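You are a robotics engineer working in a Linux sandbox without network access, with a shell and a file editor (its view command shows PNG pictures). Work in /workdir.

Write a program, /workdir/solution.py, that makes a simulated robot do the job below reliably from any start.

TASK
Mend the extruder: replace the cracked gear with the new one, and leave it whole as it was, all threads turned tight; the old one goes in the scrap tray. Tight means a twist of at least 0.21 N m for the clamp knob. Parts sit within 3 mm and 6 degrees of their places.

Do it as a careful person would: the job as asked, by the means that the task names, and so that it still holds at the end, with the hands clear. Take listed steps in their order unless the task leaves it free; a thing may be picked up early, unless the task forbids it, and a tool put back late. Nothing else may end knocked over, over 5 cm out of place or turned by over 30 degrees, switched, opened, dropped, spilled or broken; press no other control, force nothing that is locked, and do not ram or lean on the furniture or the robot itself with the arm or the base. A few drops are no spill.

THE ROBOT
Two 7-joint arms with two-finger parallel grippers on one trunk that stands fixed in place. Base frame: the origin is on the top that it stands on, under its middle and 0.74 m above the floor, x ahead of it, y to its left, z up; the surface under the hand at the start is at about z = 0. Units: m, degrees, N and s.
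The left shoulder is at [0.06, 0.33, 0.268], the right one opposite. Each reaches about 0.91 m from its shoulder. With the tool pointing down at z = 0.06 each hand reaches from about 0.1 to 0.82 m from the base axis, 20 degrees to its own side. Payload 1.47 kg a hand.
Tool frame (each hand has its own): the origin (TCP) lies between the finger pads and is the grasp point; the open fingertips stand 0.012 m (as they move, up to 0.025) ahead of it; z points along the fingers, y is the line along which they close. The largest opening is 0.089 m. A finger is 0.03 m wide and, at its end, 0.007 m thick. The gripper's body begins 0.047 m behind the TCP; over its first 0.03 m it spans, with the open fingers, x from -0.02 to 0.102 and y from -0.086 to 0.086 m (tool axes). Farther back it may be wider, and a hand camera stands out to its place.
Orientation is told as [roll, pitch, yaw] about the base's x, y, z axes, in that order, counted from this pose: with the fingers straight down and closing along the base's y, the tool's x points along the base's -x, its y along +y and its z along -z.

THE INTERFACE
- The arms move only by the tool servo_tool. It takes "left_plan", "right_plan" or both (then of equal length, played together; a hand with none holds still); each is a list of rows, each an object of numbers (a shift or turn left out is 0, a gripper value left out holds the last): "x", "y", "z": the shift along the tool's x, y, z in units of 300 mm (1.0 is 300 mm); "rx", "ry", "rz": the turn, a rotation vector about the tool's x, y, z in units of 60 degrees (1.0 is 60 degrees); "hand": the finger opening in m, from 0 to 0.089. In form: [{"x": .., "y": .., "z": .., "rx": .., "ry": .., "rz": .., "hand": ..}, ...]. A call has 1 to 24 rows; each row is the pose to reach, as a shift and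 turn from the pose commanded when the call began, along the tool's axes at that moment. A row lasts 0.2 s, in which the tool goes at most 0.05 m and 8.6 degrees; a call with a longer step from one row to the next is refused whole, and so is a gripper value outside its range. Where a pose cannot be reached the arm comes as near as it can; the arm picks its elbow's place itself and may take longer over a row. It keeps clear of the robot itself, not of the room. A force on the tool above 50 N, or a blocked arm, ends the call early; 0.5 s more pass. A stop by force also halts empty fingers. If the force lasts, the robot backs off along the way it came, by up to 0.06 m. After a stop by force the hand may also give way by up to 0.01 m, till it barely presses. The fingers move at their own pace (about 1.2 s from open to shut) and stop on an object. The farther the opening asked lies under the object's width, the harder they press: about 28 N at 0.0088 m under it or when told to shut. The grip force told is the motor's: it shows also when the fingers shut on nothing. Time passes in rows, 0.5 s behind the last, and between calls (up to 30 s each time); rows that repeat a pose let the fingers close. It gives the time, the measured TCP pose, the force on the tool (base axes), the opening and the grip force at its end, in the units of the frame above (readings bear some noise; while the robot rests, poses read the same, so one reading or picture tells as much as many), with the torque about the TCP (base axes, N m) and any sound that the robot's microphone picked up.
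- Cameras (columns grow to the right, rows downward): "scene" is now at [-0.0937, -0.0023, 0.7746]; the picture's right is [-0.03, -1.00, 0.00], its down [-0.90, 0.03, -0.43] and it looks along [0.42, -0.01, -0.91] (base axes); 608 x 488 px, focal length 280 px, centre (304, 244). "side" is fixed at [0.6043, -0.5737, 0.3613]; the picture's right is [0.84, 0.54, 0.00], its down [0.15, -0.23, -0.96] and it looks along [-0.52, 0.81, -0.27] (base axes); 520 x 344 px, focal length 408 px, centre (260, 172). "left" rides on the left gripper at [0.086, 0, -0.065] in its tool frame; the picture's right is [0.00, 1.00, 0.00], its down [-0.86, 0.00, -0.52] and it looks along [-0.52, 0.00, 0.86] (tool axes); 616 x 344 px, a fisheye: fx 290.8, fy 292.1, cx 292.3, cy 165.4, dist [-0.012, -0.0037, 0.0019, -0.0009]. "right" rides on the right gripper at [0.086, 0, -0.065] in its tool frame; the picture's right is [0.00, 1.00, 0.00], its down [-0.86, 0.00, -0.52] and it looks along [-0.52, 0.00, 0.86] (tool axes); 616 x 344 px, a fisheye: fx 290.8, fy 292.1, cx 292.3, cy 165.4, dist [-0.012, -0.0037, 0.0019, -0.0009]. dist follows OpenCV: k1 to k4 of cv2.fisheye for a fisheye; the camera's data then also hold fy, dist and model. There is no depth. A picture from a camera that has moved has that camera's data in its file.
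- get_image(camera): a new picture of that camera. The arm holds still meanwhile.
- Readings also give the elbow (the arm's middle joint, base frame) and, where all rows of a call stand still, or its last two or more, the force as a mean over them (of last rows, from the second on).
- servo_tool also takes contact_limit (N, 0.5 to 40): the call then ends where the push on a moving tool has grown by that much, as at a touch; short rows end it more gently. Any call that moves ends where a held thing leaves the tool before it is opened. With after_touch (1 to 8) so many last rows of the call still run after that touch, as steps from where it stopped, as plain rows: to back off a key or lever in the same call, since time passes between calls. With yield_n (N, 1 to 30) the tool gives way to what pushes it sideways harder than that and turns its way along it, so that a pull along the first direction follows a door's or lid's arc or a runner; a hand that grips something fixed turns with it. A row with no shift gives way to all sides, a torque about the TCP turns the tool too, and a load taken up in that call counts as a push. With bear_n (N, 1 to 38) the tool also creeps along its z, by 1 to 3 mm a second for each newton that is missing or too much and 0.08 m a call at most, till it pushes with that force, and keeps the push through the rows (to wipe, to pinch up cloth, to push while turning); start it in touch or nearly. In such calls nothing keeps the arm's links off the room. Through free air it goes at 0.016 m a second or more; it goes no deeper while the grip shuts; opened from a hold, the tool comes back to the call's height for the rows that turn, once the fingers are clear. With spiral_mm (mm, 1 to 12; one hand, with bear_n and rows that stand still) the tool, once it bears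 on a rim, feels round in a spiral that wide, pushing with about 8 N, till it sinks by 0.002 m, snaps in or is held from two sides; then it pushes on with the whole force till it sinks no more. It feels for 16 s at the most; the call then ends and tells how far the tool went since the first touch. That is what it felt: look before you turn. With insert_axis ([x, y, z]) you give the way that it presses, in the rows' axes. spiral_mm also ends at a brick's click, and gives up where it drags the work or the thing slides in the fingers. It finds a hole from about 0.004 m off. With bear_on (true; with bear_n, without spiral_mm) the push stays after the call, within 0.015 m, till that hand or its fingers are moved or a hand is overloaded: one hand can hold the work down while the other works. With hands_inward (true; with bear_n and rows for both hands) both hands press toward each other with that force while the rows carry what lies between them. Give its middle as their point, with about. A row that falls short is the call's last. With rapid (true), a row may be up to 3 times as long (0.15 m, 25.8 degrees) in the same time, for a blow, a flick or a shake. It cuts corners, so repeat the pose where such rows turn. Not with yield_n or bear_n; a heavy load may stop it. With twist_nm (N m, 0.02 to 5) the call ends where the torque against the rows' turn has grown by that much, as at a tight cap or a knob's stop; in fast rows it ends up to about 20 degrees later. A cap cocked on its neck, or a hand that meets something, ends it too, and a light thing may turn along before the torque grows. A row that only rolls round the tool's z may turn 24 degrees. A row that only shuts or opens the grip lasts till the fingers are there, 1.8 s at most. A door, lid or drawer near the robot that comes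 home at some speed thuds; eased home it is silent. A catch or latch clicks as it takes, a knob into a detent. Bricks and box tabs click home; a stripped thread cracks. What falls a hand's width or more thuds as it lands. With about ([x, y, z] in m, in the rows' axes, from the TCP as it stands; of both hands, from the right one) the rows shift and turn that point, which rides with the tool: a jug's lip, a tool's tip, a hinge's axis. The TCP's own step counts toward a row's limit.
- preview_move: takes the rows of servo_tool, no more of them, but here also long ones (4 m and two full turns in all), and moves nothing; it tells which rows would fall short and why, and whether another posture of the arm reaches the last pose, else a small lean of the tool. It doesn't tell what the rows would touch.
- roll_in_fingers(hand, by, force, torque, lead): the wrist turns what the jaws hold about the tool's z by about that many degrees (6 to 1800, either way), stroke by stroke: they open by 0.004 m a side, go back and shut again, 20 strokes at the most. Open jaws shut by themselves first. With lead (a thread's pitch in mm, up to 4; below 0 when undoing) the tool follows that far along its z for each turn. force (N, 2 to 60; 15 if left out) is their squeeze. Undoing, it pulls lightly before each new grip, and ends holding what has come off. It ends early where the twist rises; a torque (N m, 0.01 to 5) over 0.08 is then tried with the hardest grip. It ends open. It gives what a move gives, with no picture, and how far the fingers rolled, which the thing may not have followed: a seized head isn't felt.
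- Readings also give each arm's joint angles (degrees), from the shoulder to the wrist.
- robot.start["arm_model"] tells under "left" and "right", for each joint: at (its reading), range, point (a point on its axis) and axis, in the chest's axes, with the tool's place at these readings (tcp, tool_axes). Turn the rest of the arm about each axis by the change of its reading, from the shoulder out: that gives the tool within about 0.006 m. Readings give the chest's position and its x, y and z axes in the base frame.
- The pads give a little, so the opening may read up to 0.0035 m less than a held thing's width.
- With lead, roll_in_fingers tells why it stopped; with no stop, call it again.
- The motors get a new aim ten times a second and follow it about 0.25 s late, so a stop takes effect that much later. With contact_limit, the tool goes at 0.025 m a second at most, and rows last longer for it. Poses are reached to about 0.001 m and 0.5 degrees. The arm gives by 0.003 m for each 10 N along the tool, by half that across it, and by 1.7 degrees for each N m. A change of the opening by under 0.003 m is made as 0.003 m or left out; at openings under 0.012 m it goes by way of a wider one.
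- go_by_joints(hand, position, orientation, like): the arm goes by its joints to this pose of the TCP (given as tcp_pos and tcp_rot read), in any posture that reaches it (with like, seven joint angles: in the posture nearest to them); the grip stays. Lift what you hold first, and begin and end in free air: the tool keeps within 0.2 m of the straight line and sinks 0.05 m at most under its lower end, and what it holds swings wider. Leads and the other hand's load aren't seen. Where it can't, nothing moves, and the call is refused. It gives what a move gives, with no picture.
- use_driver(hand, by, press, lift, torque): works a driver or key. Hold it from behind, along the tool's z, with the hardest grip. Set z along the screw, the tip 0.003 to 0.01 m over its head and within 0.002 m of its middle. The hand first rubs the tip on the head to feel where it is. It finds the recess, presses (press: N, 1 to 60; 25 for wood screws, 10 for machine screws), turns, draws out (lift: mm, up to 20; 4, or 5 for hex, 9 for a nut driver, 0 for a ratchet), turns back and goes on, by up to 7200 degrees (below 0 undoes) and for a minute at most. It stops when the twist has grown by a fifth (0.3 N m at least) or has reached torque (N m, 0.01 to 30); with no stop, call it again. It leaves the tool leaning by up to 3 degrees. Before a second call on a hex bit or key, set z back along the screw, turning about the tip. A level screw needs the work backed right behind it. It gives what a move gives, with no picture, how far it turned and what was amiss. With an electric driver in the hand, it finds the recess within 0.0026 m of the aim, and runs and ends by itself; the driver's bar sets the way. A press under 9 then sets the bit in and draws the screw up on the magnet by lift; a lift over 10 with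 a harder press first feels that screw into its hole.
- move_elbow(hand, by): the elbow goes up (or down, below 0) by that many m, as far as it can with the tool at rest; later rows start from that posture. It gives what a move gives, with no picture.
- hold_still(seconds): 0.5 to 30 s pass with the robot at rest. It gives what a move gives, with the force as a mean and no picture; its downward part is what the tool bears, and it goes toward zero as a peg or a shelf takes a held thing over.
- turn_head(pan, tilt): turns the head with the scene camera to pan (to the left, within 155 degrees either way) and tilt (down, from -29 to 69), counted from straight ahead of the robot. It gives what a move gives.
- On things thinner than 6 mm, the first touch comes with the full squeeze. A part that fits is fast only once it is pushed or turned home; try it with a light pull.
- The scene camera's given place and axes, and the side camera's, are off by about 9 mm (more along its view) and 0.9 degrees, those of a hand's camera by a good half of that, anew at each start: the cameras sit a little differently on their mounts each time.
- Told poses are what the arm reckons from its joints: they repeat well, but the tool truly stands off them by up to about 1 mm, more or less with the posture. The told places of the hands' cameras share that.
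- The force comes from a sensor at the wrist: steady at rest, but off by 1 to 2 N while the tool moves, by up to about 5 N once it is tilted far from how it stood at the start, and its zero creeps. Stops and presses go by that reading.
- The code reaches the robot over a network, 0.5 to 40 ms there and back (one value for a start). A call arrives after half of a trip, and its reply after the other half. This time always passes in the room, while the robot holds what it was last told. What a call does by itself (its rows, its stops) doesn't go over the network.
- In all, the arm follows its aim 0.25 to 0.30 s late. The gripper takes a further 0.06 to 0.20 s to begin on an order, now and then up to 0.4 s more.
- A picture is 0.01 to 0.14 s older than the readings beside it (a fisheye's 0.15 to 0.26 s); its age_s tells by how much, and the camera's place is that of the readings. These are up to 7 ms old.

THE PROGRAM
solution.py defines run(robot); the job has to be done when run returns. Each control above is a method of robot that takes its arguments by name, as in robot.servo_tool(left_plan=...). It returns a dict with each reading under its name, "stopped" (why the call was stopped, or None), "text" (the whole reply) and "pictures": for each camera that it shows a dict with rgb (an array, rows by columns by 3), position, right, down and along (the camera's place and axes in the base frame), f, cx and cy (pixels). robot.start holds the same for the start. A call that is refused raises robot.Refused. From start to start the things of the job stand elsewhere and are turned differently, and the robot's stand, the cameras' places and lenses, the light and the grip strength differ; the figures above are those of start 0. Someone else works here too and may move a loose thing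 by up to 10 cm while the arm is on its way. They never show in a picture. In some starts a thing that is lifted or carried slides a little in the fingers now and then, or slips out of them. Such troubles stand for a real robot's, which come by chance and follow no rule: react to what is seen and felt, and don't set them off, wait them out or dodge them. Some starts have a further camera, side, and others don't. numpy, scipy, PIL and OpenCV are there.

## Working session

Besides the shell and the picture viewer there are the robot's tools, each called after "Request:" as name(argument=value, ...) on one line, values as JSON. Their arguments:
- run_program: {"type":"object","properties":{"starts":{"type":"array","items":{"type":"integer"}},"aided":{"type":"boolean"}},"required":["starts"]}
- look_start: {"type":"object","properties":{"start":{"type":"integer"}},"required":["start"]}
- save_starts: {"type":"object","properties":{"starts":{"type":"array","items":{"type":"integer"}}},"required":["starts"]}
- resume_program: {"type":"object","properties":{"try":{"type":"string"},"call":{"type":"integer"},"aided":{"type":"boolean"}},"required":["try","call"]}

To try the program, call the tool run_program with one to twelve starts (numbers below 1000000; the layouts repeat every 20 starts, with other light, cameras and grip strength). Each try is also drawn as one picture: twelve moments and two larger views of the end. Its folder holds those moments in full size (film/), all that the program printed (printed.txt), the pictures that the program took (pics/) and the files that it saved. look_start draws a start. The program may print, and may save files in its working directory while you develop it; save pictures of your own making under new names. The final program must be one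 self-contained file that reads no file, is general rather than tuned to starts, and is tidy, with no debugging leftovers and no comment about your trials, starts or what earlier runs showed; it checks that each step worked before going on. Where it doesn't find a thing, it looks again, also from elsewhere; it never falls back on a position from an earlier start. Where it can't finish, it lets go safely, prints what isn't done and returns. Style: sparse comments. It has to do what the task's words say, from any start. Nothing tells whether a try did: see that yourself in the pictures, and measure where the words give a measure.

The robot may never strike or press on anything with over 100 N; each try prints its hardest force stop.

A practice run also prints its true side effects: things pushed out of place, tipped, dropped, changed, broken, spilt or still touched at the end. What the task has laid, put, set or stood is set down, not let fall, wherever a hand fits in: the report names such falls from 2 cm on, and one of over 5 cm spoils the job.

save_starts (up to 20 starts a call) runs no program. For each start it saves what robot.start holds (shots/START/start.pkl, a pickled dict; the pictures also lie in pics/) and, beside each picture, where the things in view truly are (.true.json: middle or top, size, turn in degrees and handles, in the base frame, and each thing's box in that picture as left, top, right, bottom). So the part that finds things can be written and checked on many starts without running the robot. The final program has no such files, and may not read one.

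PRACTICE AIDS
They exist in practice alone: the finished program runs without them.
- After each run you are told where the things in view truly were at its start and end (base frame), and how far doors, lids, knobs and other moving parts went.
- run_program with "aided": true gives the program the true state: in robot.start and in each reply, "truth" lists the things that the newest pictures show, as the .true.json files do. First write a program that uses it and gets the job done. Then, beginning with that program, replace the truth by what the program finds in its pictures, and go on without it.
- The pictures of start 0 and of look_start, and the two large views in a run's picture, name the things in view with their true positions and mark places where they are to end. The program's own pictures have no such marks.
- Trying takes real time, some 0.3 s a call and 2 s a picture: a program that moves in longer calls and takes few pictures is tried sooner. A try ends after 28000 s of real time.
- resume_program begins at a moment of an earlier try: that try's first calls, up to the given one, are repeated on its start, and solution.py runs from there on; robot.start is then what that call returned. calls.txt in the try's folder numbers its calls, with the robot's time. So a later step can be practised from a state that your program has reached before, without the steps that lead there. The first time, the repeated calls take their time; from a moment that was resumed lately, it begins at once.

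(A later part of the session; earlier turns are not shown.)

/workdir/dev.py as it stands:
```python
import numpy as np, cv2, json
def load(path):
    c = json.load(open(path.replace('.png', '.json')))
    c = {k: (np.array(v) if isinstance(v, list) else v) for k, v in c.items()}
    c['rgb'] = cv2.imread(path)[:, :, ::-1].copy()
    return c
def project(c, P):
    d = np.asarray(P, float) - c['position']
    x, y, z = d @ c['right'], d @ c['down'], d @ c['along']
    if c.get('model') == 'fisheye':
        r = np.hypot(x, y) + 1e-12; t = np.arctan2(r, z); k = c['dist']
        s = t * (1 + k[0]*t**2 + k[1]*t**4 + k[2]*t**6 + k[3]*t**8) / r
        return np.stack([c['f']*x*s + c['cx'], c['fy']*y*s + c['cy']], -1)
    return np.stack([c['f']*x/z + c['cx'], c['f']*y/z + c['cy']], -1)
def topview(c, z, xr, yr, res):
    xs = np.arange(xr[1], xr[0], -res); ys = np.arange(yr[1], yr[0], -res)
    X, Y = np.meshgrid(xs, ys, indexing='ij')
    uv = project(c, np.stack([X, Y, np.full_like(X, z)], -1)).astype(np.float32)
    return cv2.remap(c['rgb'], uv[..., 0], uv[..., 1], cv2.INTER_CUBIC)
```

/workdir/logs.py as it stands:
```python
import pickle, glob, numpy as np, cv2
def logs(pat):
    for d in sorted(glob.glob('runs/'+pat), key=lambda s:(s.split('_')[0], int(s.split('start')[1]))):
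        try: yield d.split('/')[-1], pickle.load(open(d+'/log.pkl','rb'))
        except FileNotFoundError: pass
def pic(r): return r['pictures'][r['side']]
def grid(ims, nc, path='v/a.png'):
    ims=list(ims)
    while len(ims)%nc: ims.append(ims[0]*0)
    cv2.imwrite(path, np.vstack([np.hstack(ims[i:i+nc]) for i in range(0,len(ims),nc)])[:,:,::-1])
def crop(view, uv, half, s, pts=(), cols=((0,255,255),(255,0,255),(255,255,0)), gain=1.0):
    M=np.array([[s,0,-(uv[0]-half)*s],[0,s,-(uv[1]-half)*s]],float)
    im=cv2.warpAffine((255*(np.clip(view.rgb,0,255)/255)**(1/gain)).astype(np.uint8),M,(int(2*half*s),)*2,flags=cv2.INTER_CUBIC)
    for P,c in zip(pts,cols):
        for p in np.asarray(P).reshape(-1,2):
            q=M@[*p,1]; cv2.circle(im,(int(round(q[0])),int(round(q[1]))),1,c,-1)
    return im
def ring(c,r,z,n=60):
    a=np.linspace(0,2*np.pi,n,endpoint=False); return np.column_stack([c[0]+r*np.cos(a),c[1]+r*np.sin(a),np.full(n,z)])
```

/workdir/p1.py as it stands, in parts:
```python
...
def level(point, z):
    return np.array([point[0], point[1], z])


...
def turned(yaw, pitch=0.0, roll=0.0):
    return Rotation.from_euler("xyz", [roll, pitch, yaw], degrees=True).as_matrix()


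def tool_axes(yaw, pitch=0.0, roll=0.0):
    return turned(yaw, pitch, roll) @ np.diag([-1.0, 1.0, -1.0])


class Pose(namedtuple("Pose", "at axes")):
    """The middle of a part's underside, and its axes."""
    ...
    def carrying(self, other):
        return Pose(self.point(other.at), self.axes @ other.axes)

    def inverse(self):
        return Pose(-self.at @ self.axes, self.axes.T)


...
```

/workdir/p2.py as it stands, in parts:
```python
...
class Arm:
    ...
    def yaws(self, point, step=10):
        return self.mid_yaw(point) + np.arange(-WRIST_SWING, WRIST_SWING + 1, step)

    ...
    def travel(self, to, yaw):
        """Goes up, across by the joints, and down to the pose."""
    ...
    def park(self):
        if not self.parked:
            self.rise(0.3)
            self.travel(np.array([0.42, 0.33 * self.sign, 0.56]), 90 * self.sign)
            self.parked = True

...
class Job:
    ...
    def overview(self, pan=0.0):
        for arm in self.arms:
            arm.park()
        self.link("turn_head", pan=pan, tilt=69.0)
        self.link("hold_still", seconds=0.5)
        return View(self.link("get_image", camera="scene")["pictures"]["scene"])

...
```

Request:
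run_program(starts=[1,2,3,4,5,6,7,8,9,10,11,12], aided=true)

```text
start 1: the program ran to its end; ended at 554 s after 389 calls; force stops 0; side effects: none; picture: runs/021_start1/film.png
truly, at the start (base frame, m): new gear middle [0.277, -0.291, 0.012], turned -83.0 degrees; gear guard middle [0.27, -0.111, 0.088], turned -90.0 degrees; clamp knob middle [0.27, -0.132, 0.099], turned -90.0 degrees; cracked gear middle [0.27, -0.132, 0.072], turned -82.0 degrees; scrap top [0.28, 0.08, 0.004], turned -90.0 degrees; wireless module middle [0.325, -0.46, 0.007], turned -84.0 degrees; scrap tray middle [0.28, 0.08, 0.014], turned -90.0 degrees; stepper driver middle [0.32, -0.525, 0.012], turned -78.0 degrees; stepper driver middle [0.26, -0.465, 0.012], turned 90.0 degrees; stepper driver middle [0.26, -0.525, 0.012], turned -98.0 degrees; stepper driver middle [0.2, -0.465, 0.012], turned 0.0 degrees; leaflet middle [0.549, -0.71, 0.133], turned -90.0 degrees; stepper driver middle [0.2, -0.525, 0.012], turned -90.0 degrees
truly, at the end (base frame, m): new gear middle [0.27, -0.132, 0.072], turned -82.0 degrees; gear guard middle [0.27, -0.112, 0.088], turned -90.0 degrees; clamp knob middle [0.27, -0.132, 0.099], turned 20.0 degrees; cracked gear middle [0.281, 0.08, 0.016], turned -84.0 degrees; scrap top [0.28, 0.08, 0.004], turned -90.0 degrees; scrap tray middle [0.28, 0.08, 0.014], turned -90.0 degrees; stepper driver middle [0.26, -0.465, 0.012], turned 90.0 degrees; wireless module middle [0.325, -0.46, 0.007], turned -84.0 degrees; stepper driver middle [0.2, -0.465, 0.012], turned 0.0 degrees
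Trying again: the knob is no longer where it was
The extruder is mended.

start 2: the program ran to its end; ended at 283 s after 207 calls; force stops 0; side effects: none; picture: runs/021_start2/film.png
truly, at the start (base frame, m): new gear middle [0.176, -0.201, 0.012], turned -35.0 degrees; gear guard middle [0.22, -0.011, 0.088], turned -90.0 degrees; clamp knob middle [0.22, -0.032, 0.099], turned -90.0 degrees; cracked gear middle [0.22, -0.032, 0.072], turned -82.0 degrees; scrap top [0.23, 0.18, 0.004], turned -90.0 degrees; scrap tray middle [0.23, 0.18, 0.014], turned -90.0 degrees; wireless module middle [0.275, -0.36, 0.007], turned -84.0 degrees; stepper driver middle [0.21, -0.365, 0.012], turned 90.0 degrees; stepper driver middle [0.27, -0.425, 0.012], turned -78.0 degrees
truly, at the end (base frame, m): new gear middle [0.176, -0.201, 0.012], turned -35.0 degrees; gear guard middle [0.302, -0.153, 0.004], turned -60.0 degrees; clamp knob middle [0.326, 0.016, 0.007], turned 32.0 degrees; cracked gear middle [0.23, 0.181, 0.016], turned -78.0 degrees; scrap top [0.23, 0.18, 0.004], turned -90.0 degrees; stepper driver middle [0.15, -0.365, 0.012], turned 0.0 degrees; stepper driver middle [0.21, -0.365, 0.012], turned 90.0 degrees; wireless module middle [0.275, -0.36, 0.007], turned -84.0 degrees; stepper driver middle [0.15, -0.425, 0.012], turned -90.0 degrees; stepper driver middle [0.21, -0.425, 0.012], turned -98.0 degrees; stepper driver middle [0.27, -0.425, 0.012], turned -78.0 degrees; scrap tray middle [0.23, 0.18, 0.014], turned -90.0 degrees
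Trying again: stopped in row 5 (left hand): the arm was blocked (forearm on something outside); the commanded pose is now the measured one
Trying again: a pose was out of reach
Trying again: a pose was out of reach
Trying again: a pose was out of reach
Trying again: a pose was out of reach
Trying again: a pose was out of reach
Trying again: a pose was out of reach
Stopped: a pose was out of reach. Not done: fit the new gear; put the guard back; screw the knob on tight.
The hand is not clear yet: a pose was out of reach
The hand is not clear yet: a pose was out of reach
The hand is not clear yet: a pose was out of reach

start 3: the program ran to its end; ended at 536 s after 366 calls; force stops 0; side effects: none; picture: runs/021_start3/film.png
truly, at the start (base frame, m): new gear middle [0.133, -0.007, 0.012], turned -173.0 degrees; gear guard middle [0.27, -0.061, 0.088], turned -90.0 degrees; clamp knob middle [0.27, -0.082, 0.099], turned -90.0 degrees; cracked gear middle [0.27, -0.082, 0.072], turned -82.0 degrees; scrap top [0.28, 0.13, 0.004], turned -90.0 degrees; wireless module middle [0.325, -0.41, 0.007], turned -84.0 degrees; stepper driver middle [0.32, -0.475, 0.012], turned -78.0 degrees; scrap tray middle [0.28, 0.13, 0.014], turned -90.0 degrees; stepper driver middle [0.26, -0.415, 0.012], turned 90.0 degrees; stepper driver middle [0.26, -0.475, 0.012], turned -98.0 degrees; leaflet middle [0.549, -0.66, 0.133], turned -90.0 degrees; stepper driver middle [0.2, -0.415, 0.012], turned 0.0 degrees; stepper driver middle [0.2, -0.475, 0.012], turned -90.0 degrees
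truly, at the end (base frame, m): new gear middle [0.27, -0.082, 0.072], turned -173.0 degrees; gear guard middle [0.27, -0.06, 0.088], turned -90.0 degrees; clamp knob middle [0.27, -0.082, 0.099], turned 77.0 degrees; cracked gear middle [0.28, 0.128, 0.016], turned -87.0 degrees; scrap top [0.28, 0.13, 0.004], turned -90.0 degrees; scrap tray middle [0.28, 0.13, 0.014], turned -90.0 degrees; stepper driver middle [0.26, -0.415, 0.012], turned 90.0 degrees; wireless module middle [0.325, -0.41, 0.007], turned -84.0 degrees; stepper driver middle [0.2, -0.415, 0.012], turned 0.0 degrees
The extruder is mended.

start 4: the program ran to its end; ended at 558 s after 375 calls; force stops 0; side effects: none; picture: runs/021_start4/film.png
truly, at the start (base frame, m): new gear middle [0.389, -0.047, 0.012], turned 151.0 degrees; gear guard middle [0.32, 0.089, 0.088], turned -90.0 degrees; clamp knob middle [0.32, 0.068, 0.099], turned -90.0 degrees; cracked gear middle [0.32, 0.068, 0.072], turned -82.0 degrees; scrap top [0.33, 0.28, 0.004], turned -90.0 degrees; scrap tray middle [0.33, 0.28, 0.014], turned -90.0 degrees; wireless module middle [0.375, -0.26, 0.007], turned -84.0 degrees; stepper driver middle [0.31, -0.265, 0.012], turned 90.0 degrees; stepper driver middle [0.37, -0.325, 0.012], turned -78.0 degrees; stepper driver middle [0.31, -0.325, 0.012], turned -98.0 degrees; stepper driver middle [0.25, -0.265, 0.012], turned 0.0 degrees; stepper driver middle [0.25, -0.325, 0.012], turned -90.0 degrees
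truly, at the end (base frame, m): new gear middle [0.32, 0.068, 0.072], turned 159.0 degrees; gear guard middle [0.32, 0.089, 0.088], turned -90.0 degrees; clamp knob middle [0.32, 0.068, 0.099], turned 89.0 degrees; cracked gear middle [0.33, 0.28, 0.016], turned -79.0 degrees; scrap top [0.33, 0.28, 0.004], turned -90.0 degrees; scrap tray middle [0.33, 0.28, 0.014], turned -90.0 degrees; stepper driver middle [0.31, -0.265, 0.012], turned 90.0 degrees; wireless module middle [0.375, -0.26, 0.007], turned -84.0 degrees; stepper driver middle [0.25, -0.265, 0.012], turned 0.0 degrees
The extruder is mended.

start 5: the program ran to its end; ended at 523 s after 369 calls; force stops 0; side effects: none; picture: runs/021_start5/film.png
truly, at the start (base frame, m): new gear middle [0.263, -0.199, 0.012], turned -127.0 degrees; gear guard middle [0.27, 0.039, 0.088], turned -90.0 degrees; clamp knob middle [0.27, 0.018, 0.099], turned -90.0 degrees; cracked gear middle [0.27, 0.018, 0.072], turned -82.0 degrees; scrap top [0.28, 0.23, 0.004], turned -90.0 degrees; scrap tray middle [0.28, 0.23, 0.014], turned -90.0 degrees; wireless module middle [0.325, -0.31, 0.007], turned -84.0 degrees; stepper driver middle [0.26, -0.315, 0.012], turned 90.0 degrees; stepper driver middle [0.32, -0.375, 0.012], turned -78.0 degrees; stepper driver middle [0.2, -0.315, 0.012], turned 0.0 degrees; stepper driver middle [0.26, -0.375, 0.012], turned -98.0 degrees
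truly, at the end (base frame, m): new gear middle [0.27, 0.018, 0.072], turned -128.0 degrees; gear guard middle [0.27, 0.039, 0.088], turned -90.0 degrees; clamp knob middle [0.27, 0.018, 0.099], turned 93.0 degrees; cracked gear middle [0.281, 0.231, 0.016], turned -81.0 degrees; scrap top [0.28, 0.23, 0.004], turned -90.0 degrees; scrap tray middle [0.28, 0.23, 0.014], turned -90.0 degrees; stepper driver middle [0.26, -0.315, 0.012], turned 90.0 degrees; wireless module middle [0.325, -0.31, 0.007], turned -84.0 degrees; stepper driver middle [0.2, -0.315, 0.012], turned 0.0 degrees
Trying again: the guard left the fingers
The extruder is mended.

start 6: the program ran to its end; ended at 315 s after 235 calls; force stops 0; side effects: none; picture: runs/021_start6/film.png
truly, at the start (base frame, m): new gear middle [0.252, -0.201, 0.012], turned -70.0 degrees; gear guard middle [0.22, -0.061, 0.088], turned -90.0 degrees; clamp knob middle [0.22, -0.082, 0.099], turned -90.0 degrees; cracked gear middle [0.22, -0.082, 0.072], turned -82.0 degrees; scrap top [0.23, 0.13, 0.004], turned -90.0 degrees; wireless module middle [0.275, -0.41, 0.007], turned -84.0 degrees; stepper driver middle [0.27, -0.475, 0.012], turned -78.0 degrees; scrap tray middle [0.23, 0.13, 0.014], turned -90.0 degrees; stepper driver middle [0.21, -0.415, 0.012], turned 90.0 degrees; stepper driver middle [0.21, -0.475, 0.012], turned -98.0 degrees; leaflet middle [0.499, -0.66, 0.133], turned -90.0 degrees; stepper driver middle [0.15, -0.415, 0.012], turned 0.0 degrees; stepper driver middle [0.15, -0.475, 0.012], turned -90.0 degrees
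truly, at the end (base frame, m): new gear middle [0.252, -0.201, 0.012], turned -70.0 degrees; gear guard middle [0.393, -0.162, 0.004], turned -90.0 degrees; clamp knob middle [0.326, -0.035, 0.007], turned 31.0 degrees; cracked gear middle [0.23, 0.129, 0.016], turned -47.0 degrees; scrap top [0.23, 0.13, 0.004], turned -90.0 degrees; scrap tray middle [0.23, 0.13, 0.014], turned -90.0 degrees
Trying again: stopped in row 6 (left hand): the arm was blocked (forearm on something outside); the commanded pose is now the measured one
Trying again: the cracked gear is no longer where it was
Trying again: stopped in row 4 (left hand): the arm was blocked (forearm on something outside); the commanded pose is now the measured one
Trying again: stopped in row 1 (left hand): the arm was blocked (forearm on something outside); the commanded pose is now the measured one
Trying again: stopped (left hand): the arm was blocked (forearm on something outside); the commanded pose is now the measured one
Stopped: stopped (left hand): the arm was blocked (forearm on something outside); the commanded pose is now the measured one. Not done: put the cracked gear in the scrap tray; fit the new gear; put the guard back; screw the knob on tight.

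start 7: the program ran to its end; ended at 198 s after 145 calls; force stops 0; side effects: none; picture: runs/021_start7/film.png
truly, at the start (base frame, m): new gear middle [0.439, 0.0, 0.012], turned -104.0 degrees; gear guard middle [0.32, -0.111, 0.088], turned -90.0 degrees; clamp knob middle [0.32, -0.132, 0.099], turned -90.0 degrees; cracked gear middle [0.32, -0.132, 0.072], turned -82.0 degrees; scrap top [0.33, 0.08, 0.004], turned -90.0 degrees; scrap tray middle [0.33, 0.08, 0.014], turned -90.0 degrees; wireless module middle [0.375, -0.46, 0.007], turned -84.0 degrees; stepper driver middle [0.31, -0.465, 0.012], turned 90.0 degrees; stepper driver middle [0.25, -0.465, 0.012], turned 0.0 degrees; stepper driver middle [0.37, -0.525, 0.012], turned -78.0 degrees; stepper driver middle [0.31, -0.525, 0.012], turned -98.0 degrees; stepper driver middle [0.25, -0.525, 0.012], turned -90.0 degrees
truly, at the end (base frame, m): new gear middle [0.439, 0.0, 0.012], turned -104.0 degrees; gear guard middle [0.166, -0.156, 0.004], turned -90.0 degrees; clamp knob middle [0.425, -0.141, 0.007], turned 25.0 degrees; cracked gear middle [0.32, -0.132, 0.072], turned -82.0 degrees; scrap top [0.33, 0.08, 0.004], turned -90.0 degrees; scrap tray middle [0.33, 0.08, 0.014], turned -90.0 degrees; stepper driver middle [0.25, -0.465, 0.012], turned 0.0 degrees; stepper driver middle [0.31, -0.465, 0.012], turned 90.0 degrees; wireless module middle [0.375, -0.46, 0.007], turned -84.0 degrees; stepper driver middle [0.25, -0.525, 0.012], turned -90.0 degrees
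Trying again: go_by_joints was refused: it found no way there; nothing moved
Trying again: go_by_joints was refused: it found no way there; nothing moved
Trying again: go_by_joints was refused: it found no way there; nothing moved
Trying again: go_by_joints was refused: it found no way there; nothing moved
Trying again: go_by_joints was refused: it found no way there; nothing moved
Stopped: go_by_joints was refused: it found no way there; nothing moved. Not done: take the guard off; put the cracked gear in the scrap tray; fit the new gear; put the guard back; screw the knob on tight.

start 8: the program ran to its end; ended at 532 s after 369 calls; force stops 0; side effects: none; picture: runs/021_start8/film.png
truly, at the start (base frame, m): new gear middle [0.424, -0.035, 0.012], turned -65.0 degrees; gear guard middle [0.32, 0.039, 0.088], turned -90.0 degrees; clamp knob middle [0.32, 0.018, 0.099], turned -90.0 degrees; cracked gear middle [0.32, 0.018, 0.072], turned -82.0 degrees; scrap top [0.33, 0.23, 0.004], turned -90.0 degrees; scrap tray middle [0.33, 0.23, 0.014], turned -90.0 degrees; wireless module middle [0.375, -0.31, 0.007], turned -84.0 degrees; stepper driver middle [0.31, -0.315, 0.012], turned 90.0 degrees; stepper driver middle [0.25, -0.315, 0.012], turned 0.0 degrees; stepper driver middle [0.37, -0.375, 0.012], turned -78.0 degrees; stepper driver middle [0.31, -0.375, 0.012], turned -98.0 degrees
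truly, at the end (base frame, m): new gear middle [0.32, 0.018, 0.072], turned -69.0 degrees; gear guard middle [0.32, 0.04, 0.088], turned -90.0 degrees; clamp knob middle [0.32, 0.018, 0.099], turned 77.0 degrees; cracked gear middle [0.33, 0.229, 0.016], turned -84.0 degrees; scrap top [0.33, 0.23, 0.004], turned -90.0 degrees; scrap tray middle [0.33, 0.23, 0.014], turned -90.0 degrees; stepper driver middle [0.31, -0.315, 0.012], turned 90.0 degrees; wireless module middle [0.375, -0.31, 0.007], turned -84.0 degrees; stepper driver middle [0.25, -0.315, 0.012], turned 0.0 degrees
The extruder is mended.

start 9: the program ran to its end; ended at 539 s after 374 calls; force stops 0; side effects: none; picture: runs/021_start9/film.png
truly, at the start (base frame, m): new gear middle [0.179, -0.073, 0.012], turned 66.0 degrees; gear guard middle [0.32, -0.011, 0.088], turned -90.0 degrees; clamp knob middle [0.32, -0.032, 0.099], turned -90.0 degrees; cracked gear middle [0.32, -0.032, 0.072], turned -82.0 degrees; scrap top [0.33, 0.18, 0.004], turned -90.0 degrees; scrap tray middle [0.33, 0.18, 0.014], turned -90.0 degrees; wireless module middle [0.375, -0.36, 0.007], turned -84.0 degrees; stepper driver middle [0.31, -0.365, 0.012], turned 90.0 degrees; stepper driver middle [0.25, -0.365, 0.012], turned 0.0 degrees; stepper driver middle [0.37, -0.425, 0.012], turned -78.0 degrees; stepper driver middle [0.31, -0.425, 0.012], turned -98.0 degrees; stepper driver middle [0.25, -0.425, 0.012], turned -90.0 degrees
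truly, at the end (base frame, m): new gear middle [0.32, -0.032, 0.072], turned 81.0 degrees; gear guard middle [0.32, -0.011, 0.088], turned -90.0 degrees; clamp knob middle [0.32, -0.032, 0.099], turned 82.0 degrees; cracked gear middle [0.331, 0.182, 0.016], turned -78.0 degrees; scrap top [0.33, 0.18, 0.004], turned -90.0 degrees; scrap tray middle [0.33, 0.18, 0.014], turned -90.0 degrees; stepper driver middle [0.31, -0.365, 0.012], turned 90.0 degrees; wireless module middle [0.375, -0.36, 0.007], turned -84.0 degrees; stepper driver middle [0.25, -0.365, 0.012], turned 0.0 degrees
The extruder is mended.

start 10: the program ran to its end; ended at 516 s after 362 calls; force stops 0; side effects: none; picture: runs/021_start10/film.png
truly, at the start (base frame, m): new gear middle [0.4, -0.147, 0.012], turned 127.0 degrees; gear guard middle [0.27, -0.061, 0.088], turned -90.0 degrees; clamp knob middle [0.27, -0.082, 0.099], turned -90.0 degrees; cracked gear middle [0.27, -0.082, 0.072], turned -82.0 degrees; scrap top [0.28, 0.13, 0.004], turned -90.0 degrees; scrap tray middle [0.28, 0.13, 0.014], turned -90.0 degrees; wireless module middle [0.325, -0.41, 0.007], turned -84.0 degrees; stepper driver middle [0.26, -0.415, 0.012], turned 90.0 degrees; stepper driver middle [0.2, -0.415, 0.012], turned 0.0 degrees; stepper driver middle [0.32, -0.475, 0.012], turned -78.0 degrees; stepper driver middle [0.26, -0.475, 0.012], turned -98.0 degrees; stepper driver middle [0.2, -0.475, 0.012], turned -90.0 degrees
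truly, at the end (base frame, m): new gear middle [0.27, -0.082, 0.072], turned 127.0 degrees; gear guard middle [0.27, -0.06, 0.088], turned -90.0 degrees; clamp knob middle [0.27, -0.082, 0.099], turned 75.0 degrees; cracked gear middle [0.28, 0.129, 0.016], turned -79.0 degrees; scrap top [0.28, 0.13, 0.004], turned -90.0 degrees; scrap tray middle [0.28, 0.13, 0.014], turned -90.0 degrees; stepper driver middle [0.26, -0.415, 0.012], turned 90.0 degrees; wireless module middle [0.325, -0.41, 0.007], turned -84.0 degrees; stepper driver middle [0.2, -0.415, 0.012], turned 0.0 degrees
The extruder is mended.

start 11: the program ran to its end; ended at 531 s after 362 calls; force stops 0; side effects: none; picture: runs/021_start11/film.png
truly, at the start (base frame, m): new gear middle [0.318, -0.102, 0.012], turned 43.0 degrees; gear guard middle [0.32, 0.089, 0.088], turned -90.0 degrees; clamp knob middle [0.32, 0.068, 0.099], turned -90.0 degrees; cracked gear middle [0.32, 0.068, 0.072], turned -82.0 degrees; scrap top [0.33, 0.28, 0.004], turned -90.0 degrees; scrap tray middle [0.33, 0.28, 0.014], turned -90.0 degrees; wireless module middle [0.375, -0.26, 0.007], turned -84.0 degrees; stepper driver middle [0.31, -0.265, 0.012], turned 90.0 degrees
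truly, at the end (base frame, m): new gear middle [0.32, 0.068, 0.072], turned 36.0 degrees; gear guard middle [0.32, 0.09, 0.088], turned -91.0 degrees; clamp knob middle [0.32, 0.068, 0.099], turned 91.0 degrees; cracked gear middle [0.328, 0.281, 0.016], turned -79.0 degrees; scrap top [0.33, 0.28, 0.004], turned -90.0 degrees; scrap tray middle [0.33, 0.28, 0.014], turned -90.0 degrees; stepper driver middle [0.31, -0.265, 0.012], turned 90.0 degrees; wireless module middle [0.375, -0.26, 0.007], turned -84.0 degrees; stepper driver middle [0.25, -0.265, 0.012], turned 0.0 degrees
The extruder is mended.

start 12: the program ran to its end; ended at 514 s after 361 calls; force stops 0; side effects: none; picture: runs/021_start12/film.png
truly, at the start (base frame, m): new gear middle [0.383, -0.005, 0.012], turned -58.0 degrees; gear guard middle [0.23, 0.061, 0.088], turned 90.0 degrees; clamp knob middle [0.23, 0.082, 0.099], turned 90.0 degrees; cracked gear middle [0.23, 0.082, 0.072], turned 98.0 degrees; scrap top [0.22, -0.13, 0.004], turned 90.0 degrees; stepper driver middle [0.3, 0.415, 0.012], turned 180.0 degrees; stepper driver middle [0.24, 0.415, 0.012], turned -90.0 degrees; scrap tray middle [0.22, -0.13, 0.014], turned 90.0 degrees; stepper driver middle [0.3, 0.475, 0.012], turned 90.0 degrees; wireless module middle [0.175, 0.41, 0.007], turned 96.0 degrees; stepper driver middle [0.24, 0.475, 0.012], turned 82.0 degrees; stepper driver middle [0.18, 0.475, 0.012], turned 102.0 degrees
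truly, at the end (base frame, m): new gear middle [0.23, 0.082, 0.072], turned -54.0 degrees; gear guard middle [0.231, 0.061, 0.088], turned 90.0 degrees; clamp knob middle [0.23, 0.082, 0.099], turned -118.0 degrees; cracked gear middle [0.22, -0.128, 0.016], turned 94.0 degrees; scrap top [0.22, -0.13, 0.004], turned 90.0 degrees; scrap tray middle [0.22, -0.13, 0.014], turned 90.0 degrees; stepper driver middle [0.24, 0.415, 0.012], turned -90.0 degrees; wireless module middle [0.175, 0.41, 0.007], turned 96.0 degrees; stepper driver middle [0.3, 0.415, 0.012], turned 180.0 degrees
The extruder is mended.
```

```bash
cd /workdir && for s in 2 6 7; do echo == $s; grep -v "knob z" runs/021_start$s/trace.txt | cut -c1-200 | head -32; done
```

```text
== 2
 17  23.9 calib left [  1.79  -2.94 -10.63   0.48  -0.31   0.15] [1.24 0.91] knob at [219.5 -32.1  92. ] yaw 89.9 lean 0.0 | err [-0.5 -0.1  0. ] yaw -0.1 tilt 0 guard at [219.7 -10.9  84. ] yaw 89.5 
 25  31.0 inspect left 1.25 knob at [219.3 -32.1  91.9] yaw -0.0 lean 0.0 | err [-0.7 -0.1 -0.1] yaw -0.0 tilt 0
 99 145.1 let go at [326.3  15.8  27.7]
108 154.2 inspect left 1.25 knob at [324.7  15.7  -1.7] yaw 0.0 lean 0.0 | err [-1.3 -0.3 -1.7] yaw -2.0 tilt 0
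116 161.1 inspect left 1.2 guard at [219.6 -11.3  84.4] yaw 89.7 lean 0.0 | err [-0.4 -0.3  0.4] yaw 179.7 tilt 0
126 176.8 grip 0.052 26.9 [ 0.3  0.3 23.9] yaw 90 0.88 guard at [219.2  -8.   84.2] yaw 89.6 lean 0.0 | err [-0.8  3.   0.2] yaw 179.6 tilt 0
132 188.9 let go at [ 300.  -150.2   24. ]
141 197.6 inspect left 1.55 guard at [ 301.3 -152.9   -0.4] yaw 119.4 lean 0.0 | err [-0.7  0.1 -0.4] yaw 179.4 tilt 0
149 205.0 inspect left 0.69 cracked gear at [219.3 -31.7  60.8] yaw 82.7 lean 0.0 | err [-0.7  0.3  0.2] yaw -0.3 tilt 0
159 220.7 grip 0.0229 28.3 [ 0.1 -0.1 36.5] yaw 94 0.67 cracked gear at [219.4 -31.5  60.8] yaw 82.5 lean 0.0 | err [-0.6  0.5  0.2] yaw -0.5 tilt 0
169 239.4 let go at [230.1 181.2  41.1]
176 248.9 STOP servo_tool stopped in row 5 (left hand): the arm was blocked (forearm on something outside); the commanded pose is now the measured one
176 248.9 HITCH stopped in row 5 (left hand): the arm was blocked (forearm on something outside); the commanded pose is now the measured one ['g', 'inspect', 'roll', 'g', 'play']
185 257.4 inspect left 0.6 cracked gear at [229.8 180.5   4. ] yaw 86.9 lean 0.0 | err [-0.2 -0.5 -0.6] yaw -0.1 tilt 0
191 264.6 HITCH a pose was out of reach ['g', 'inspect', 'roll', 'g', 'play']
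193 266.9 HITCH a pose was out of reach ['inspect', 'rise', 'move', 'g', 'play']
195 269.2 HITCH a pose was out of reach ['inspect', 'rise', 'move', 'g', 'play']
197 271.6 HITCH a pose was out of reach ['inspect', 'rise', 'move', 'g', 'play']
199 273.9 HITCH a pose was out of reach ['inspect', 'rise', 'move', 'g', 'play']
201 276.2 HITCH a pose was out of reach ['inspect', 'rise', 'move', 'g', 'play']
203 278.5 HITCH a pose was out of reach ['run', 'rise', 'move', 'g', 'play']
205 280.9 HITCH a pose was out of reach ['run', 'rise', 'move', 'g', 'play']
207 283.2 HITCH a pose was out of reach ['run', 'rise', 'move', 'g', 'play']
== 6
 17  25.2 calib left [ 1.13  2.95  2.51  0.65 -0.35  0.15] [1.25 1.04] knob at [219.6 -82.8  92. ] yaw 90.3 lean 0.0 | err [-0.4 -0.8  0. ] yaw 0.3 tilt 0 guard at [219.6 -61.8  84. ] yaw 90.0 lean 0.
 25  32.1 inspect left 1.28 knob at [219.9 -82.9  91.6] yaw -0.0 lean 0.0 | err [-0.1 -0.9 -0.4] yaw -0.0 tilt 0
 99 144.4 let go at [326.2 -35.3  27.2]
108 153.1 inspect left 1.27 knob at [325.3 -35.8  -1.4] yaw -0.0 lean 0.0 | err [-0.7 -0.8 -1.4] yaw -1.0 tilt 0
116 160.7 inspect left 1.32 guard at [220.  -61.7  84.4] yaw 89.8 lean 0.0 | err [-0.  -0.7  0.4] yaw 179.8 tilt 0
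126 175.4 grip 0.0521 27.3 [-0.2  0.2 24.2] yaw 90 0.9 guard at [219.5 -62.   84.2] yaw 89.9 lean 0.0 | err [-0.5 -1.   0.2] yaw 179.9 tilt 0
132 187.2 let go at [ 393.3 -163.3   26.8]
141 195.7 inspect left 1.44 guard at [ 393.4 -163.1   -0.3] yaw 89.7 lean 0.0 | err [ 0.4 -1.1 -0.3] yaw 179.7 tilt 0
149 202.9 inspect left 0.68 cracked gear at [219.7 -82.4  60.6] yaw -7.1 lean 0.0 | err [-0.3 -0.4  0. ] yaw -0.1 tilt 0
159 221.0 grip 0.0229 27.9 [-0.1 -0.1 36.3] yaw 91 0.73 cracked gear at [219.7 -82.1  60.7] yaw -7.3 lean 0.0 | err [-0.3 -0.1  0.1] yaw -0.3 tilt 0
162 229.1 STOP servo_tool stopped in row 6 (left hand): the arm was blocked (forearm on something outside); the commanded pose is now the measured one
162 229.1 HITCH stopped in row 6 (left hand): the arm was blocked (forearm on something outside); the commanded pose is now the measured one ['into_tray', 'carry', 'move', 'g', 'play']
167 239.3 let go at [361.2  78.6  36.9]
176 248.2 inspect left 0.67 cracked gear at [361.1  78.    0.2] yaw 22.8 lean 0.0 | err [ 0.1 -1.  -0.4] yaw -0.2 tilt 0
183 255.4 HITCH the cracked gear is no longer where it was ['run', 'run', 'persist', 'scrap_old_gear', 'pick']
194 266.7 inspect left 0.0 ('MISS', 'cracked gear', array([0.361, 0.078, 0.   ]), array([ 0.33055349,  0.12021601, -0.0012839 ]), {'name': 'cracked gear', 'centre': [0.331, 0.121, 0.012], 'size': [0.0
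202 273.5 inspect left 0.68 cracked gear at [330.9 120.5   0.3] yaw -5.4 lean 0.0 | err [-0.1 -0.5 -0.3] yaw 0.6 tilt 0
212 286.4 grip 0.0229 27.6 [-0.3 -0.7 36.4] yaw 172 0.84 cracked gear at [330.4 120.2   0.2] yaw -5.1 lean 0.0 | err [-0.6 -0.8 -0.4] yaw 0.9 tilt 0
221 298.4 let go at [229.1 129.1  40.8]
228 305.9 STOP servo_tool stopped in row 4 (left hand): the arm was blocked (forearm on something outside); the commanded pose is now the measured one
228 305.9 HITCH stopped in row 4 (left hand): the arm was blocked (forearm on something outside); the commanded pose is now the measured one ['g', 'inspect', 'roll', 'g', 'play']
230 309.1 STOP servo_tool stopped in row 1 (left hand): the arm was blocked (forearm on something outside); the commanded pose is now the measured one
230 309.1 HITCH stopped in row 1 (left hand): the arm was blocked (forearm on something outside); the commanded pose is now the measured one ['inspect', 'rise', 'move', 'g', 'play']
233 313.0 STOP go_by_joints stopped (left hand): the arm was blocked (forearm on something outside); the commanded pose is now the measured one
233 313.0 HITCH stopped (left hand): the arm was blocked (forearm on something outside); the commanded pose is now the measured one ['scrap_old_gear', 'locate', 'g', 'inspect', 'travel']
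== 7
 17  25.1 calib left [-1.88 -0.27  6.51  0.43 -0.19  0.12] [1.24 1.03] knob at [ 319.6 -131.9   92. ] yaw 90.1 lean 0.0 | err [-0.4  0.1  0. ] yaw 0.1 tilt 0 guard at [ 319.6 -110.7   84. ] yaw 89.8 l
 25  32.4 inspect left 1.25 knob at [ 319.6 -131.8   91.7] yaw -0.0 lean 0.0 | err [-0.4  0.2 -0.3] yaw -0.0 tilt 0
 99 144.7 let go at [ 425.9 -140.7   27.8]
108 153.6 inspect left 1.19 knob at [ 424.6 -140.8   -0.5] yaw -166.4 lean 0.0 | err [-0.4  0.2 -0.5] yaw 3.6 tilt 0
116 160.1 inspect left 1.12 guard at [ 319.5 -110.8   84.3] yaw 89.9 lean 0.0 | err [-0.5  0.2  0.3] yaw 179.9 tilt 0
126 175.1 grip 0.0521 26.9 [ 0.1  0.6 23.7] yaw 90 0.92 guard at [ 319.4 -108.4   84.1] yaw 89.8 lean 0.0 | err [-0.6  2.6  0.1] yaw 179.8 tilt 0
132 186.8 let go at [ 166.  -153.5   24.2]
134 189.3 HITCH go_by_joints was refused: it found no way there; nothing moved ['g', 'inspect', 'travel', '_c', '__call__']
135 190.9 HITCH go_by_joints was refused: it found no way there; nothing moved ['g', 'inspect', 'travel', '_c', '__call__']
136 192.4 HITCH go_by_joints was refused: it found no way there; nothing moved ['g', 'inspect', 'travel', '_c', '__call__']
137 193.9 HITCH go_by_joints was refused: it found no way there; nothing moved ['g', 'inspect', 'travel', '_c', '__call__']
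138 195.4 HITCH go_by_joints was refused: it found no way there; nothing moved ['g', 'inspect', 'travel', '_c', '__call__']
```

View /workdir/runs/021_start2/film.png

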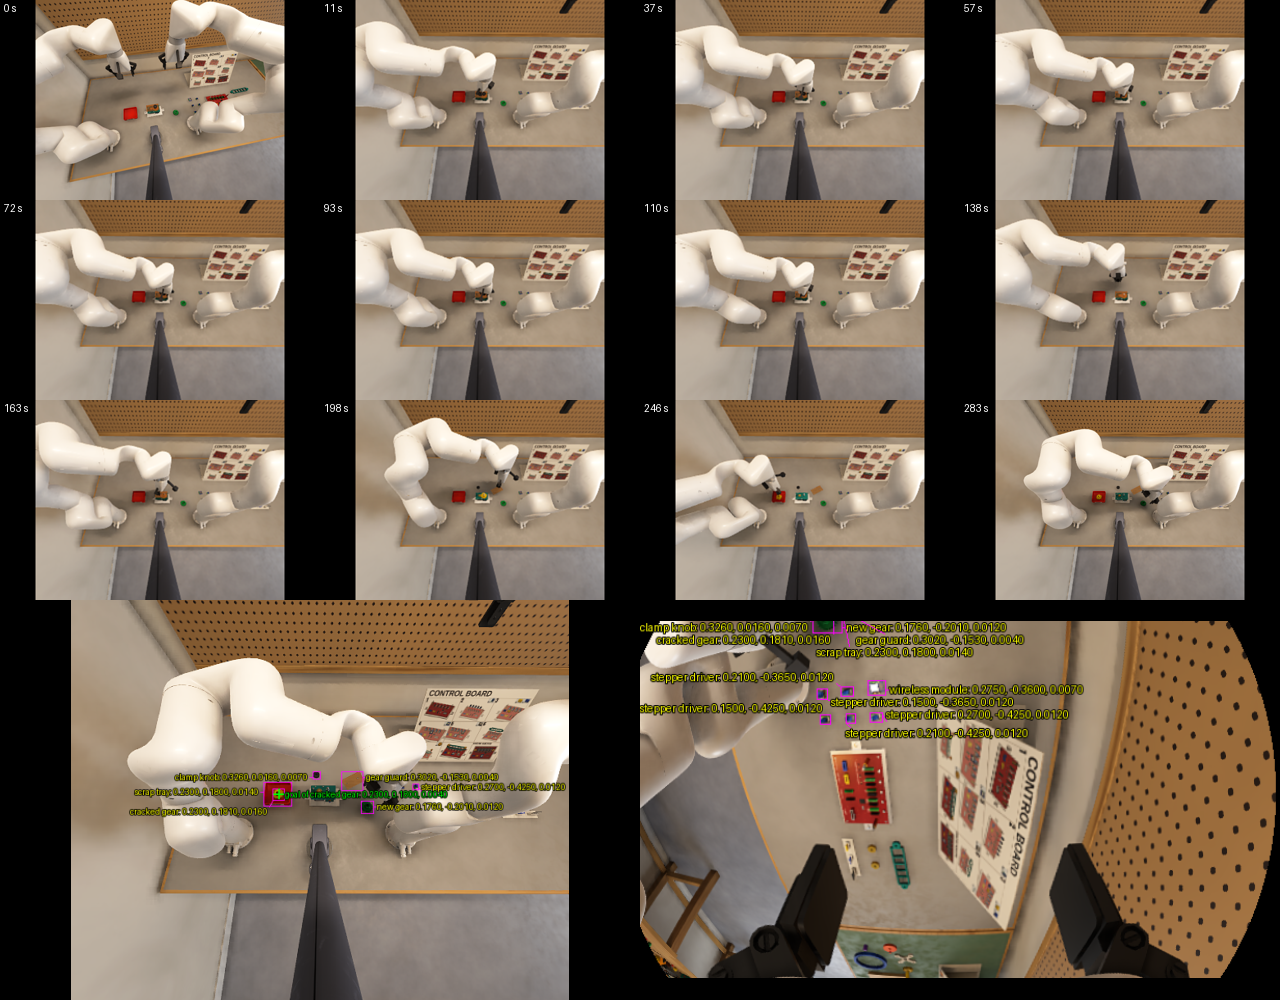

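```bash
cd /workdir && cat > g3.py <<'EOF'
from logs import *
import sys
np.set_printoptions(suppress=True, linewidth=200)
for n,L in logs(sys.argv[1]):
    print(n)
    for e in L:
        r=e['read']
        if 'left_tcp_pos' in r: print(e['call'], e['who'][-3], np.round(r['left_tcp_pos'],3), np.round(r['left_tcp_rot']), np.round(r['left_joint angles']), np.round(r['left_elbow'],2))
EOF
python3 g3.py 021_start2; python3 - <<'EOF'
import pickle
s=pickle.load(open('/workdir/shots/0/start.pkl','rb'))
print(s['arm_model']['left']); print(s['arm_model']['right'])
EOF
```

```text
021_start2
8 measure_extruder [ 0.213 -0.029  0.19 ] [  -0.    0. -127.] [ 66. -12.   0. 137.   0.  56. 120.] [0.06 0.34 0.56]
11 measure_extruder [ 0.195 -0.065  0.15 ] [ -0.   0. 153.] [ 71.  -4.  -0. 135.  -0.  49.  44.] [0.07 0.3  0.56]
14 measure_extruder [ 0.252 -0.041  0.175] [ 0.  0. 74.] [ 69.  -6.  -6. 133.  -1.  53. -44.] [0.07 0.31 0.56]
17 measure_extruder [ 0.213 -0.029  0.145] [ 0.  0. -7.] [  80.   -8.  -13.  141.   -3.   48. -118.] [0.07 0.32 0.57]
22 g [ 0.22  -0.032  0.167] [  0.   0. -21.] [  65.  -10.    1.  138.    0.   52. -135.] [0.06 0.33 0.57]
25 g [ 0.22  -0.032  0.167] [ 0.  0. 69.] [ 56. -10.  10. 138.   2.  52. -47.] [0.05 0.32 0.57]
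31 g [ 0.22  -0.032  0.144] [ -0.   0. -16.] [  63.   -7.    3.  140.    1.   48. -131.] [0.06 0.32 0.56]
38 g [ 0.22  -0.032  0.12 ] [ -0.   0. -16.] [  55.   -4.   11.  141.    2.   43. -131.] [0.07 0.3  0.56]
45 g [ 0.22  -0.032  0.121] [ -0.   0. -16.] [  50.   -5.   16.  142.    2.   43. -132.] [0.06 0.3  0.56]
52 g [ 0.219 -0.032  0.122] [  0.   0. -16.] [  48.   -5.   19.  141.    2.   44. -132.] [0.06 0.3  0.56]
59 g [ 0.22  -0.032  0.123] [  0.   0. -16.] [  46.   -5.   20.  141.    3.   44. -132.] [0.06 0.3  0.56]
66 g [ 0.22  -0.033  0.124] [ -0.   0. -16.] [  49.   -5.   17.  141.    2.   44. -132.] [0.06 0.3  0.56]
74 g [ 0.22  -0.033  0.125] [  0.  -0. -16.] [  47.   -5.   19.  141.    2.   44. -132.] [0.06 0.3  0.56]
82 g [ 0.219 -0.032  0.126] [  0.   0. -17.] [  45.   -5.   21.  141.    2.   45. -132.] [0.06 0.3  0.56]
90 g [ 0.219 -0.032  0.126] [  0.  -0. -17.] [  44.   -6.   22.  141.    3.   44. -132.] [0.06 0.3  0.56]
105 g [0.326 0.016 0.16 ] [   0.    0. -135.] [ 47.  -6.   3. 136.   0.  50.  95.] [0.07 0.31 0.57]
108 g [0.326 0.016 0.16 ] [  0.   0. 136.] [ 50.  -6.   0. 136.   0.  51.   5.] [0.07 0.31 0.56]
113 g [ 0.219 -0.01   0.16 ] [ -0.   0. 150.] [ 62. -13.   2. 142.   0.  51.  35.] [0.05 0.34 0.56]
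116 g [ 0.22  -0.011  0.16 ] [-0.  0. 60.] [ 70. -13.  -5. 142.  -2.  50. -54.] [0.06 0.35 0.56]
123 take_off [ 0.219 -0.011  0.143] [ 0.  0. 90.] [ 65. -11.  -0. 144.   0.  47. -26.] [0.06 0.33 0.57]
138 g [ 0.3   -0.151  0.16 ] [  0.   0. 162.] [ 63.  17.   1. 107.  -0.  56.  45.] [0.12 0.21 0.53]
141 g [ 0.3   -0.151  0.16 ] [-0.  0. 72.] [ 52.  17.  13. 108.  -4.  56. -42.] [0.13 0.22 0.53]
146 g [ 0.219 -0.032  0.16 ] [-0.  0. 39.] [ 64.  -9.   2. 139.   0.  50. -75.] [0.06 0.32 0.57]
149 g [ 0.219 -0.032  0.16 ] [ -0.   0. 128.] [ 55.  -9.  11. 138.   2.  50.  13.] [0.06 0.32 0.56]
156 scrap_old_gear [ 0.22  -0.032  0.132] [-0.  0. 94.] [ 62.  -6.   4. 141.   0.  45. -20.] [0.07 0.31 0.56]
165 scrap_old_gear [0.227 0.182 0.185] [ 0.  0. 98.] [ 51. -53.  -9. 164.  -8.  68. -33.] [-0.06  0.49  0.49]
175 g [0.23  0.182 0.16 ] [  0.   0. 134.] [ 41. -50.   0. 167.   0.  62.  -5.] [-0.08  0.45  0.5 ]
182 g [0.229 0.181 0.16 ] [ 0. -0. 44.] [ 42. -50.  -0. 168.  -1.  62. -94.] [-0.08  0.46  0.5 ]
185 g [0.23  0.182 0.16 ] [  0.   0. 134.] [ 23. -52.  19. 167.  16.  64. -19.] [-0.13  0.39  0.49]
190 g [ 0.17  -0.196  0.16 ] [  0.  -0. 177.] [ 76.  17.   2. 108.  -0.  56.  75.] [0.09 0.2  0.53]
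{'at': [51.88, -32.05, -17.42, 120.56, -9.13, 90.31, -143.03], 'range': [[-175.0, 175.0], [-116.0, 118.0], [-175.0, 175.0], [-3.0, 181.0], [-175.0, 175.0], [-95.0, 178.0], [-175.0, 175.0]], 'point': [[0.06, 0.33, 0.0], [0.06, 0.33, 0.0], [-0.036, 0.4523, 0.2484], [0.0026, 0.4286, 0.275], [0.2834, 0.2328, 0.3532], [0.2834, 0.2328, 0.3532], [0.3441, 0.1872, 0.2562]], 'axis': [[0.0, 0.0, -1.0], [0.7867, 0.6173, 0.0], [0.3275, -0.4174, -0.8476], [0.594, 0.7886, -0.1588], [-0.7992, 0.601, -0.005], [0.601, 0.7992, -0.0001], [0.0003, -0.0001, 1.0]], 'slides': [False, False, False, False, False, False, False], 'tcp': [0.3441, 0.1872, 0.1064], 'tool_axes': [[-1.0, -0.0004, 0.0003], [-0.0004, 1.0, 0.0001], [-0.0003, 0.0001, -1.0]]}
{'at': [62.8, -26.7, -23.64, 115.21, -10.41, 89.49, -138.44], 'range': [[-175.0, 175.0], [-116.0, 118.0], [-175.0, 175.0], [-3.0, 181.0], [-175.0, 175.0], [-95.0, 178.0], [-175.0, 175.0]], 'point': [[0.06, -0.33, 0.0], [0.06, -0.33, 0.0], [-0.0002, -0.4471, 0.2618], [0.0382, -0.4185, 0.2834], [0.3043, -0.2015, 0.3569], [0.3043, -0.2015, 0.3569], [0.3613, -0.1511, 0.2599]], 'axis': [[0.0, 0.0, 1.0], [-0.8894, 0.4571, 0.0], [-0.2054, -0.3997, 0.8934], [-0.651, 0.7374, 0.1802], [0.7487, 0.6629, -0.0081], [-0.6629, 0.7487, -0.0005], [0.0009, 0.0001, -1.0]], 'slides': [False, False, False, False, False, False, False], 'tcp': [0.3614, -0.1511, 0.1101], 'tool_axes': [[-1.0, 0.0006, -0.0009], [0.0006, 1.0, 0.0001], [0.0009, 0.0001, -1.0]]}
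```

View /workdir/runs/021_start6/film.png

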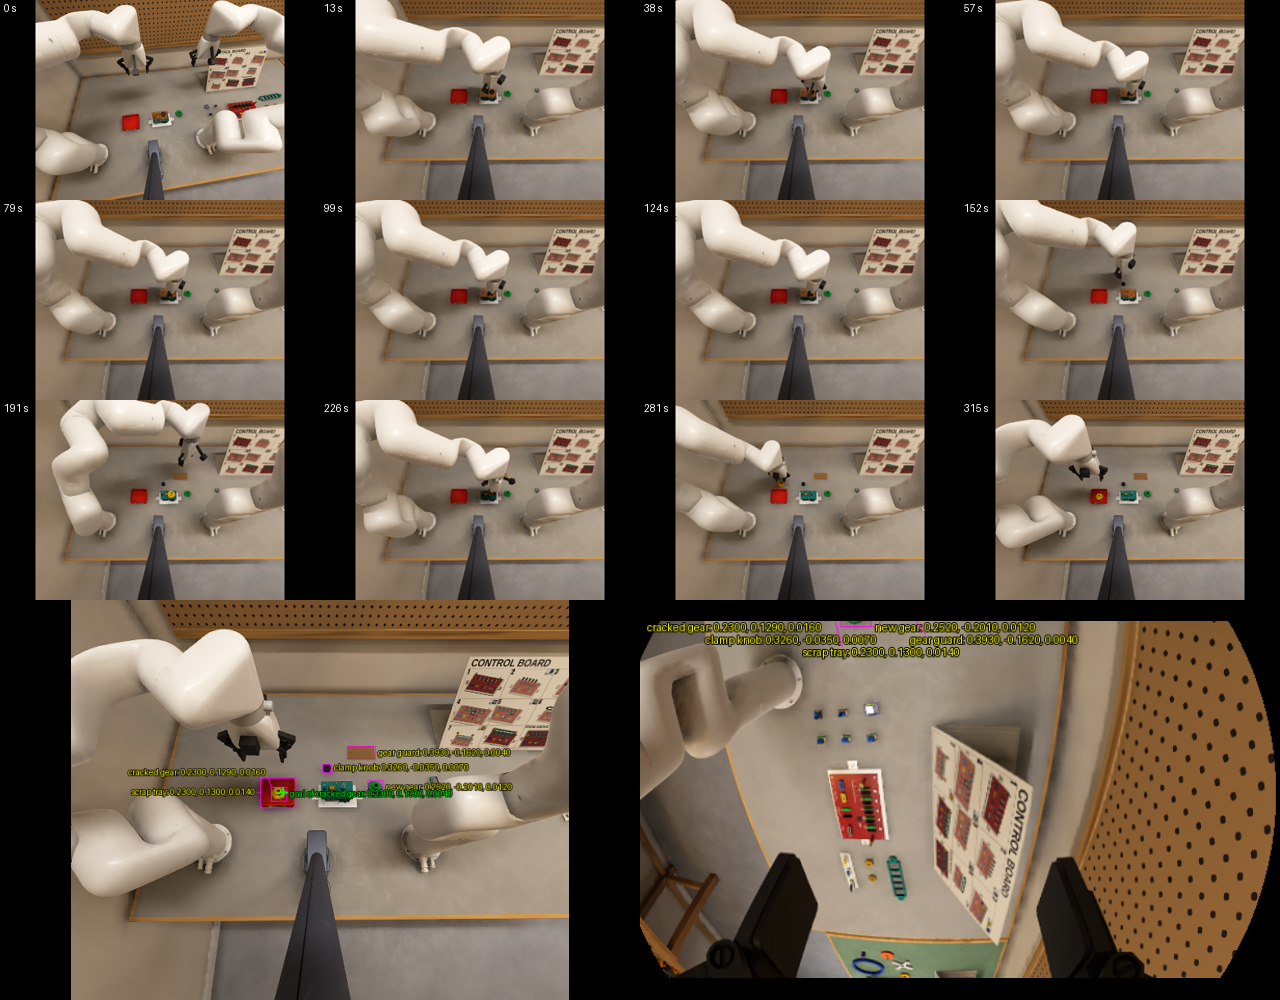

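```bash
cd /workdir && cat > probe.py <<'EOF'


import pickle as _pk
def run(robot):
    job = Job(robot)
    out = []
    view = job.overview()
    for arm in job.arms:
        s = arm.sign
        for name, centre, dirs in (("column", np.array([0.06, -0.33 * s, 0]), (25 * s, 50 * s, 70 * s)), ("mast", np.array([0.025, 0.0, 0]), (0, -45 * s, 45 * s))):
            for d in dirs:
                u = turned(d)[:, 0]
                if name == "mast" and d == 45 * s: continue
                for yaw in arm.yaws(centre + u * 0.2, 32.5):
                    try:
                        arm.travel(level(centre + u * 0.29, 0.25), yaw)
                    except Hitch as e:
                        print(arm.side, name, d, yaw, e); continue
                    for z in (0.19, 0.03):
                        rs = np.arange(0.29, 0.05, -0.01)[:24]
                        rows = []
                        for r in rs:
                            step = arm.aim.inverse().carrying(Pose(level(centre + u * r, z), tool_axes(yaw)))
                            rows.append(dict(zip("xyz", map(float, step.at / 0.3))))
                        rep = robot.preview_move(**{arm.side + "_plan": rows})
                        out.append(dict(side=arm.side, name=name, d=d, yaw=yaw, z=z, centre=centre, text=rep["text"], keys={k: v for k, v in rep.items() if k not in ("pictures", "truth")}))
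        arm.park()
    _pk.dump(out, open("probe.pkl", "wb"))
EOF
cat p1.py p2.py probe.py > solution.py
cat > walls.py <<'EOF'
import json,glob,numpy as np
from dev import *
ims=[]
for s in range(20):
    t=json.load(open(glob.glob(f'shots/{s}/pics/*scene*.true.json')[0]))
    t=t if isinstance(t,list) else t.get('things',t)
    d={o['name']:o['centre'] for o in t}
    k,g,tr=d.get('clamp knob'),d.get('new gear'),d.get('scrap tray')
    r=lambda p,sg: round(float(np.hypot(p[0]-0.06,p[1]-0.33*sg)),3) if p else None
    print(s,k,g,tr,'L',r(k,1),r(g,1),r(tr,1),'R',r(k,-1),r(g,-1),r(tr,-1))
EOF
python3 walls.py
```

```text
Traceback (most recent call last):
  File "/workdir/walls.py", line 7, in <module>
    d={o['name']:o['centre'] for o in t}
                 ~^^^^^^^^^^
KeyError: 'centre'
```

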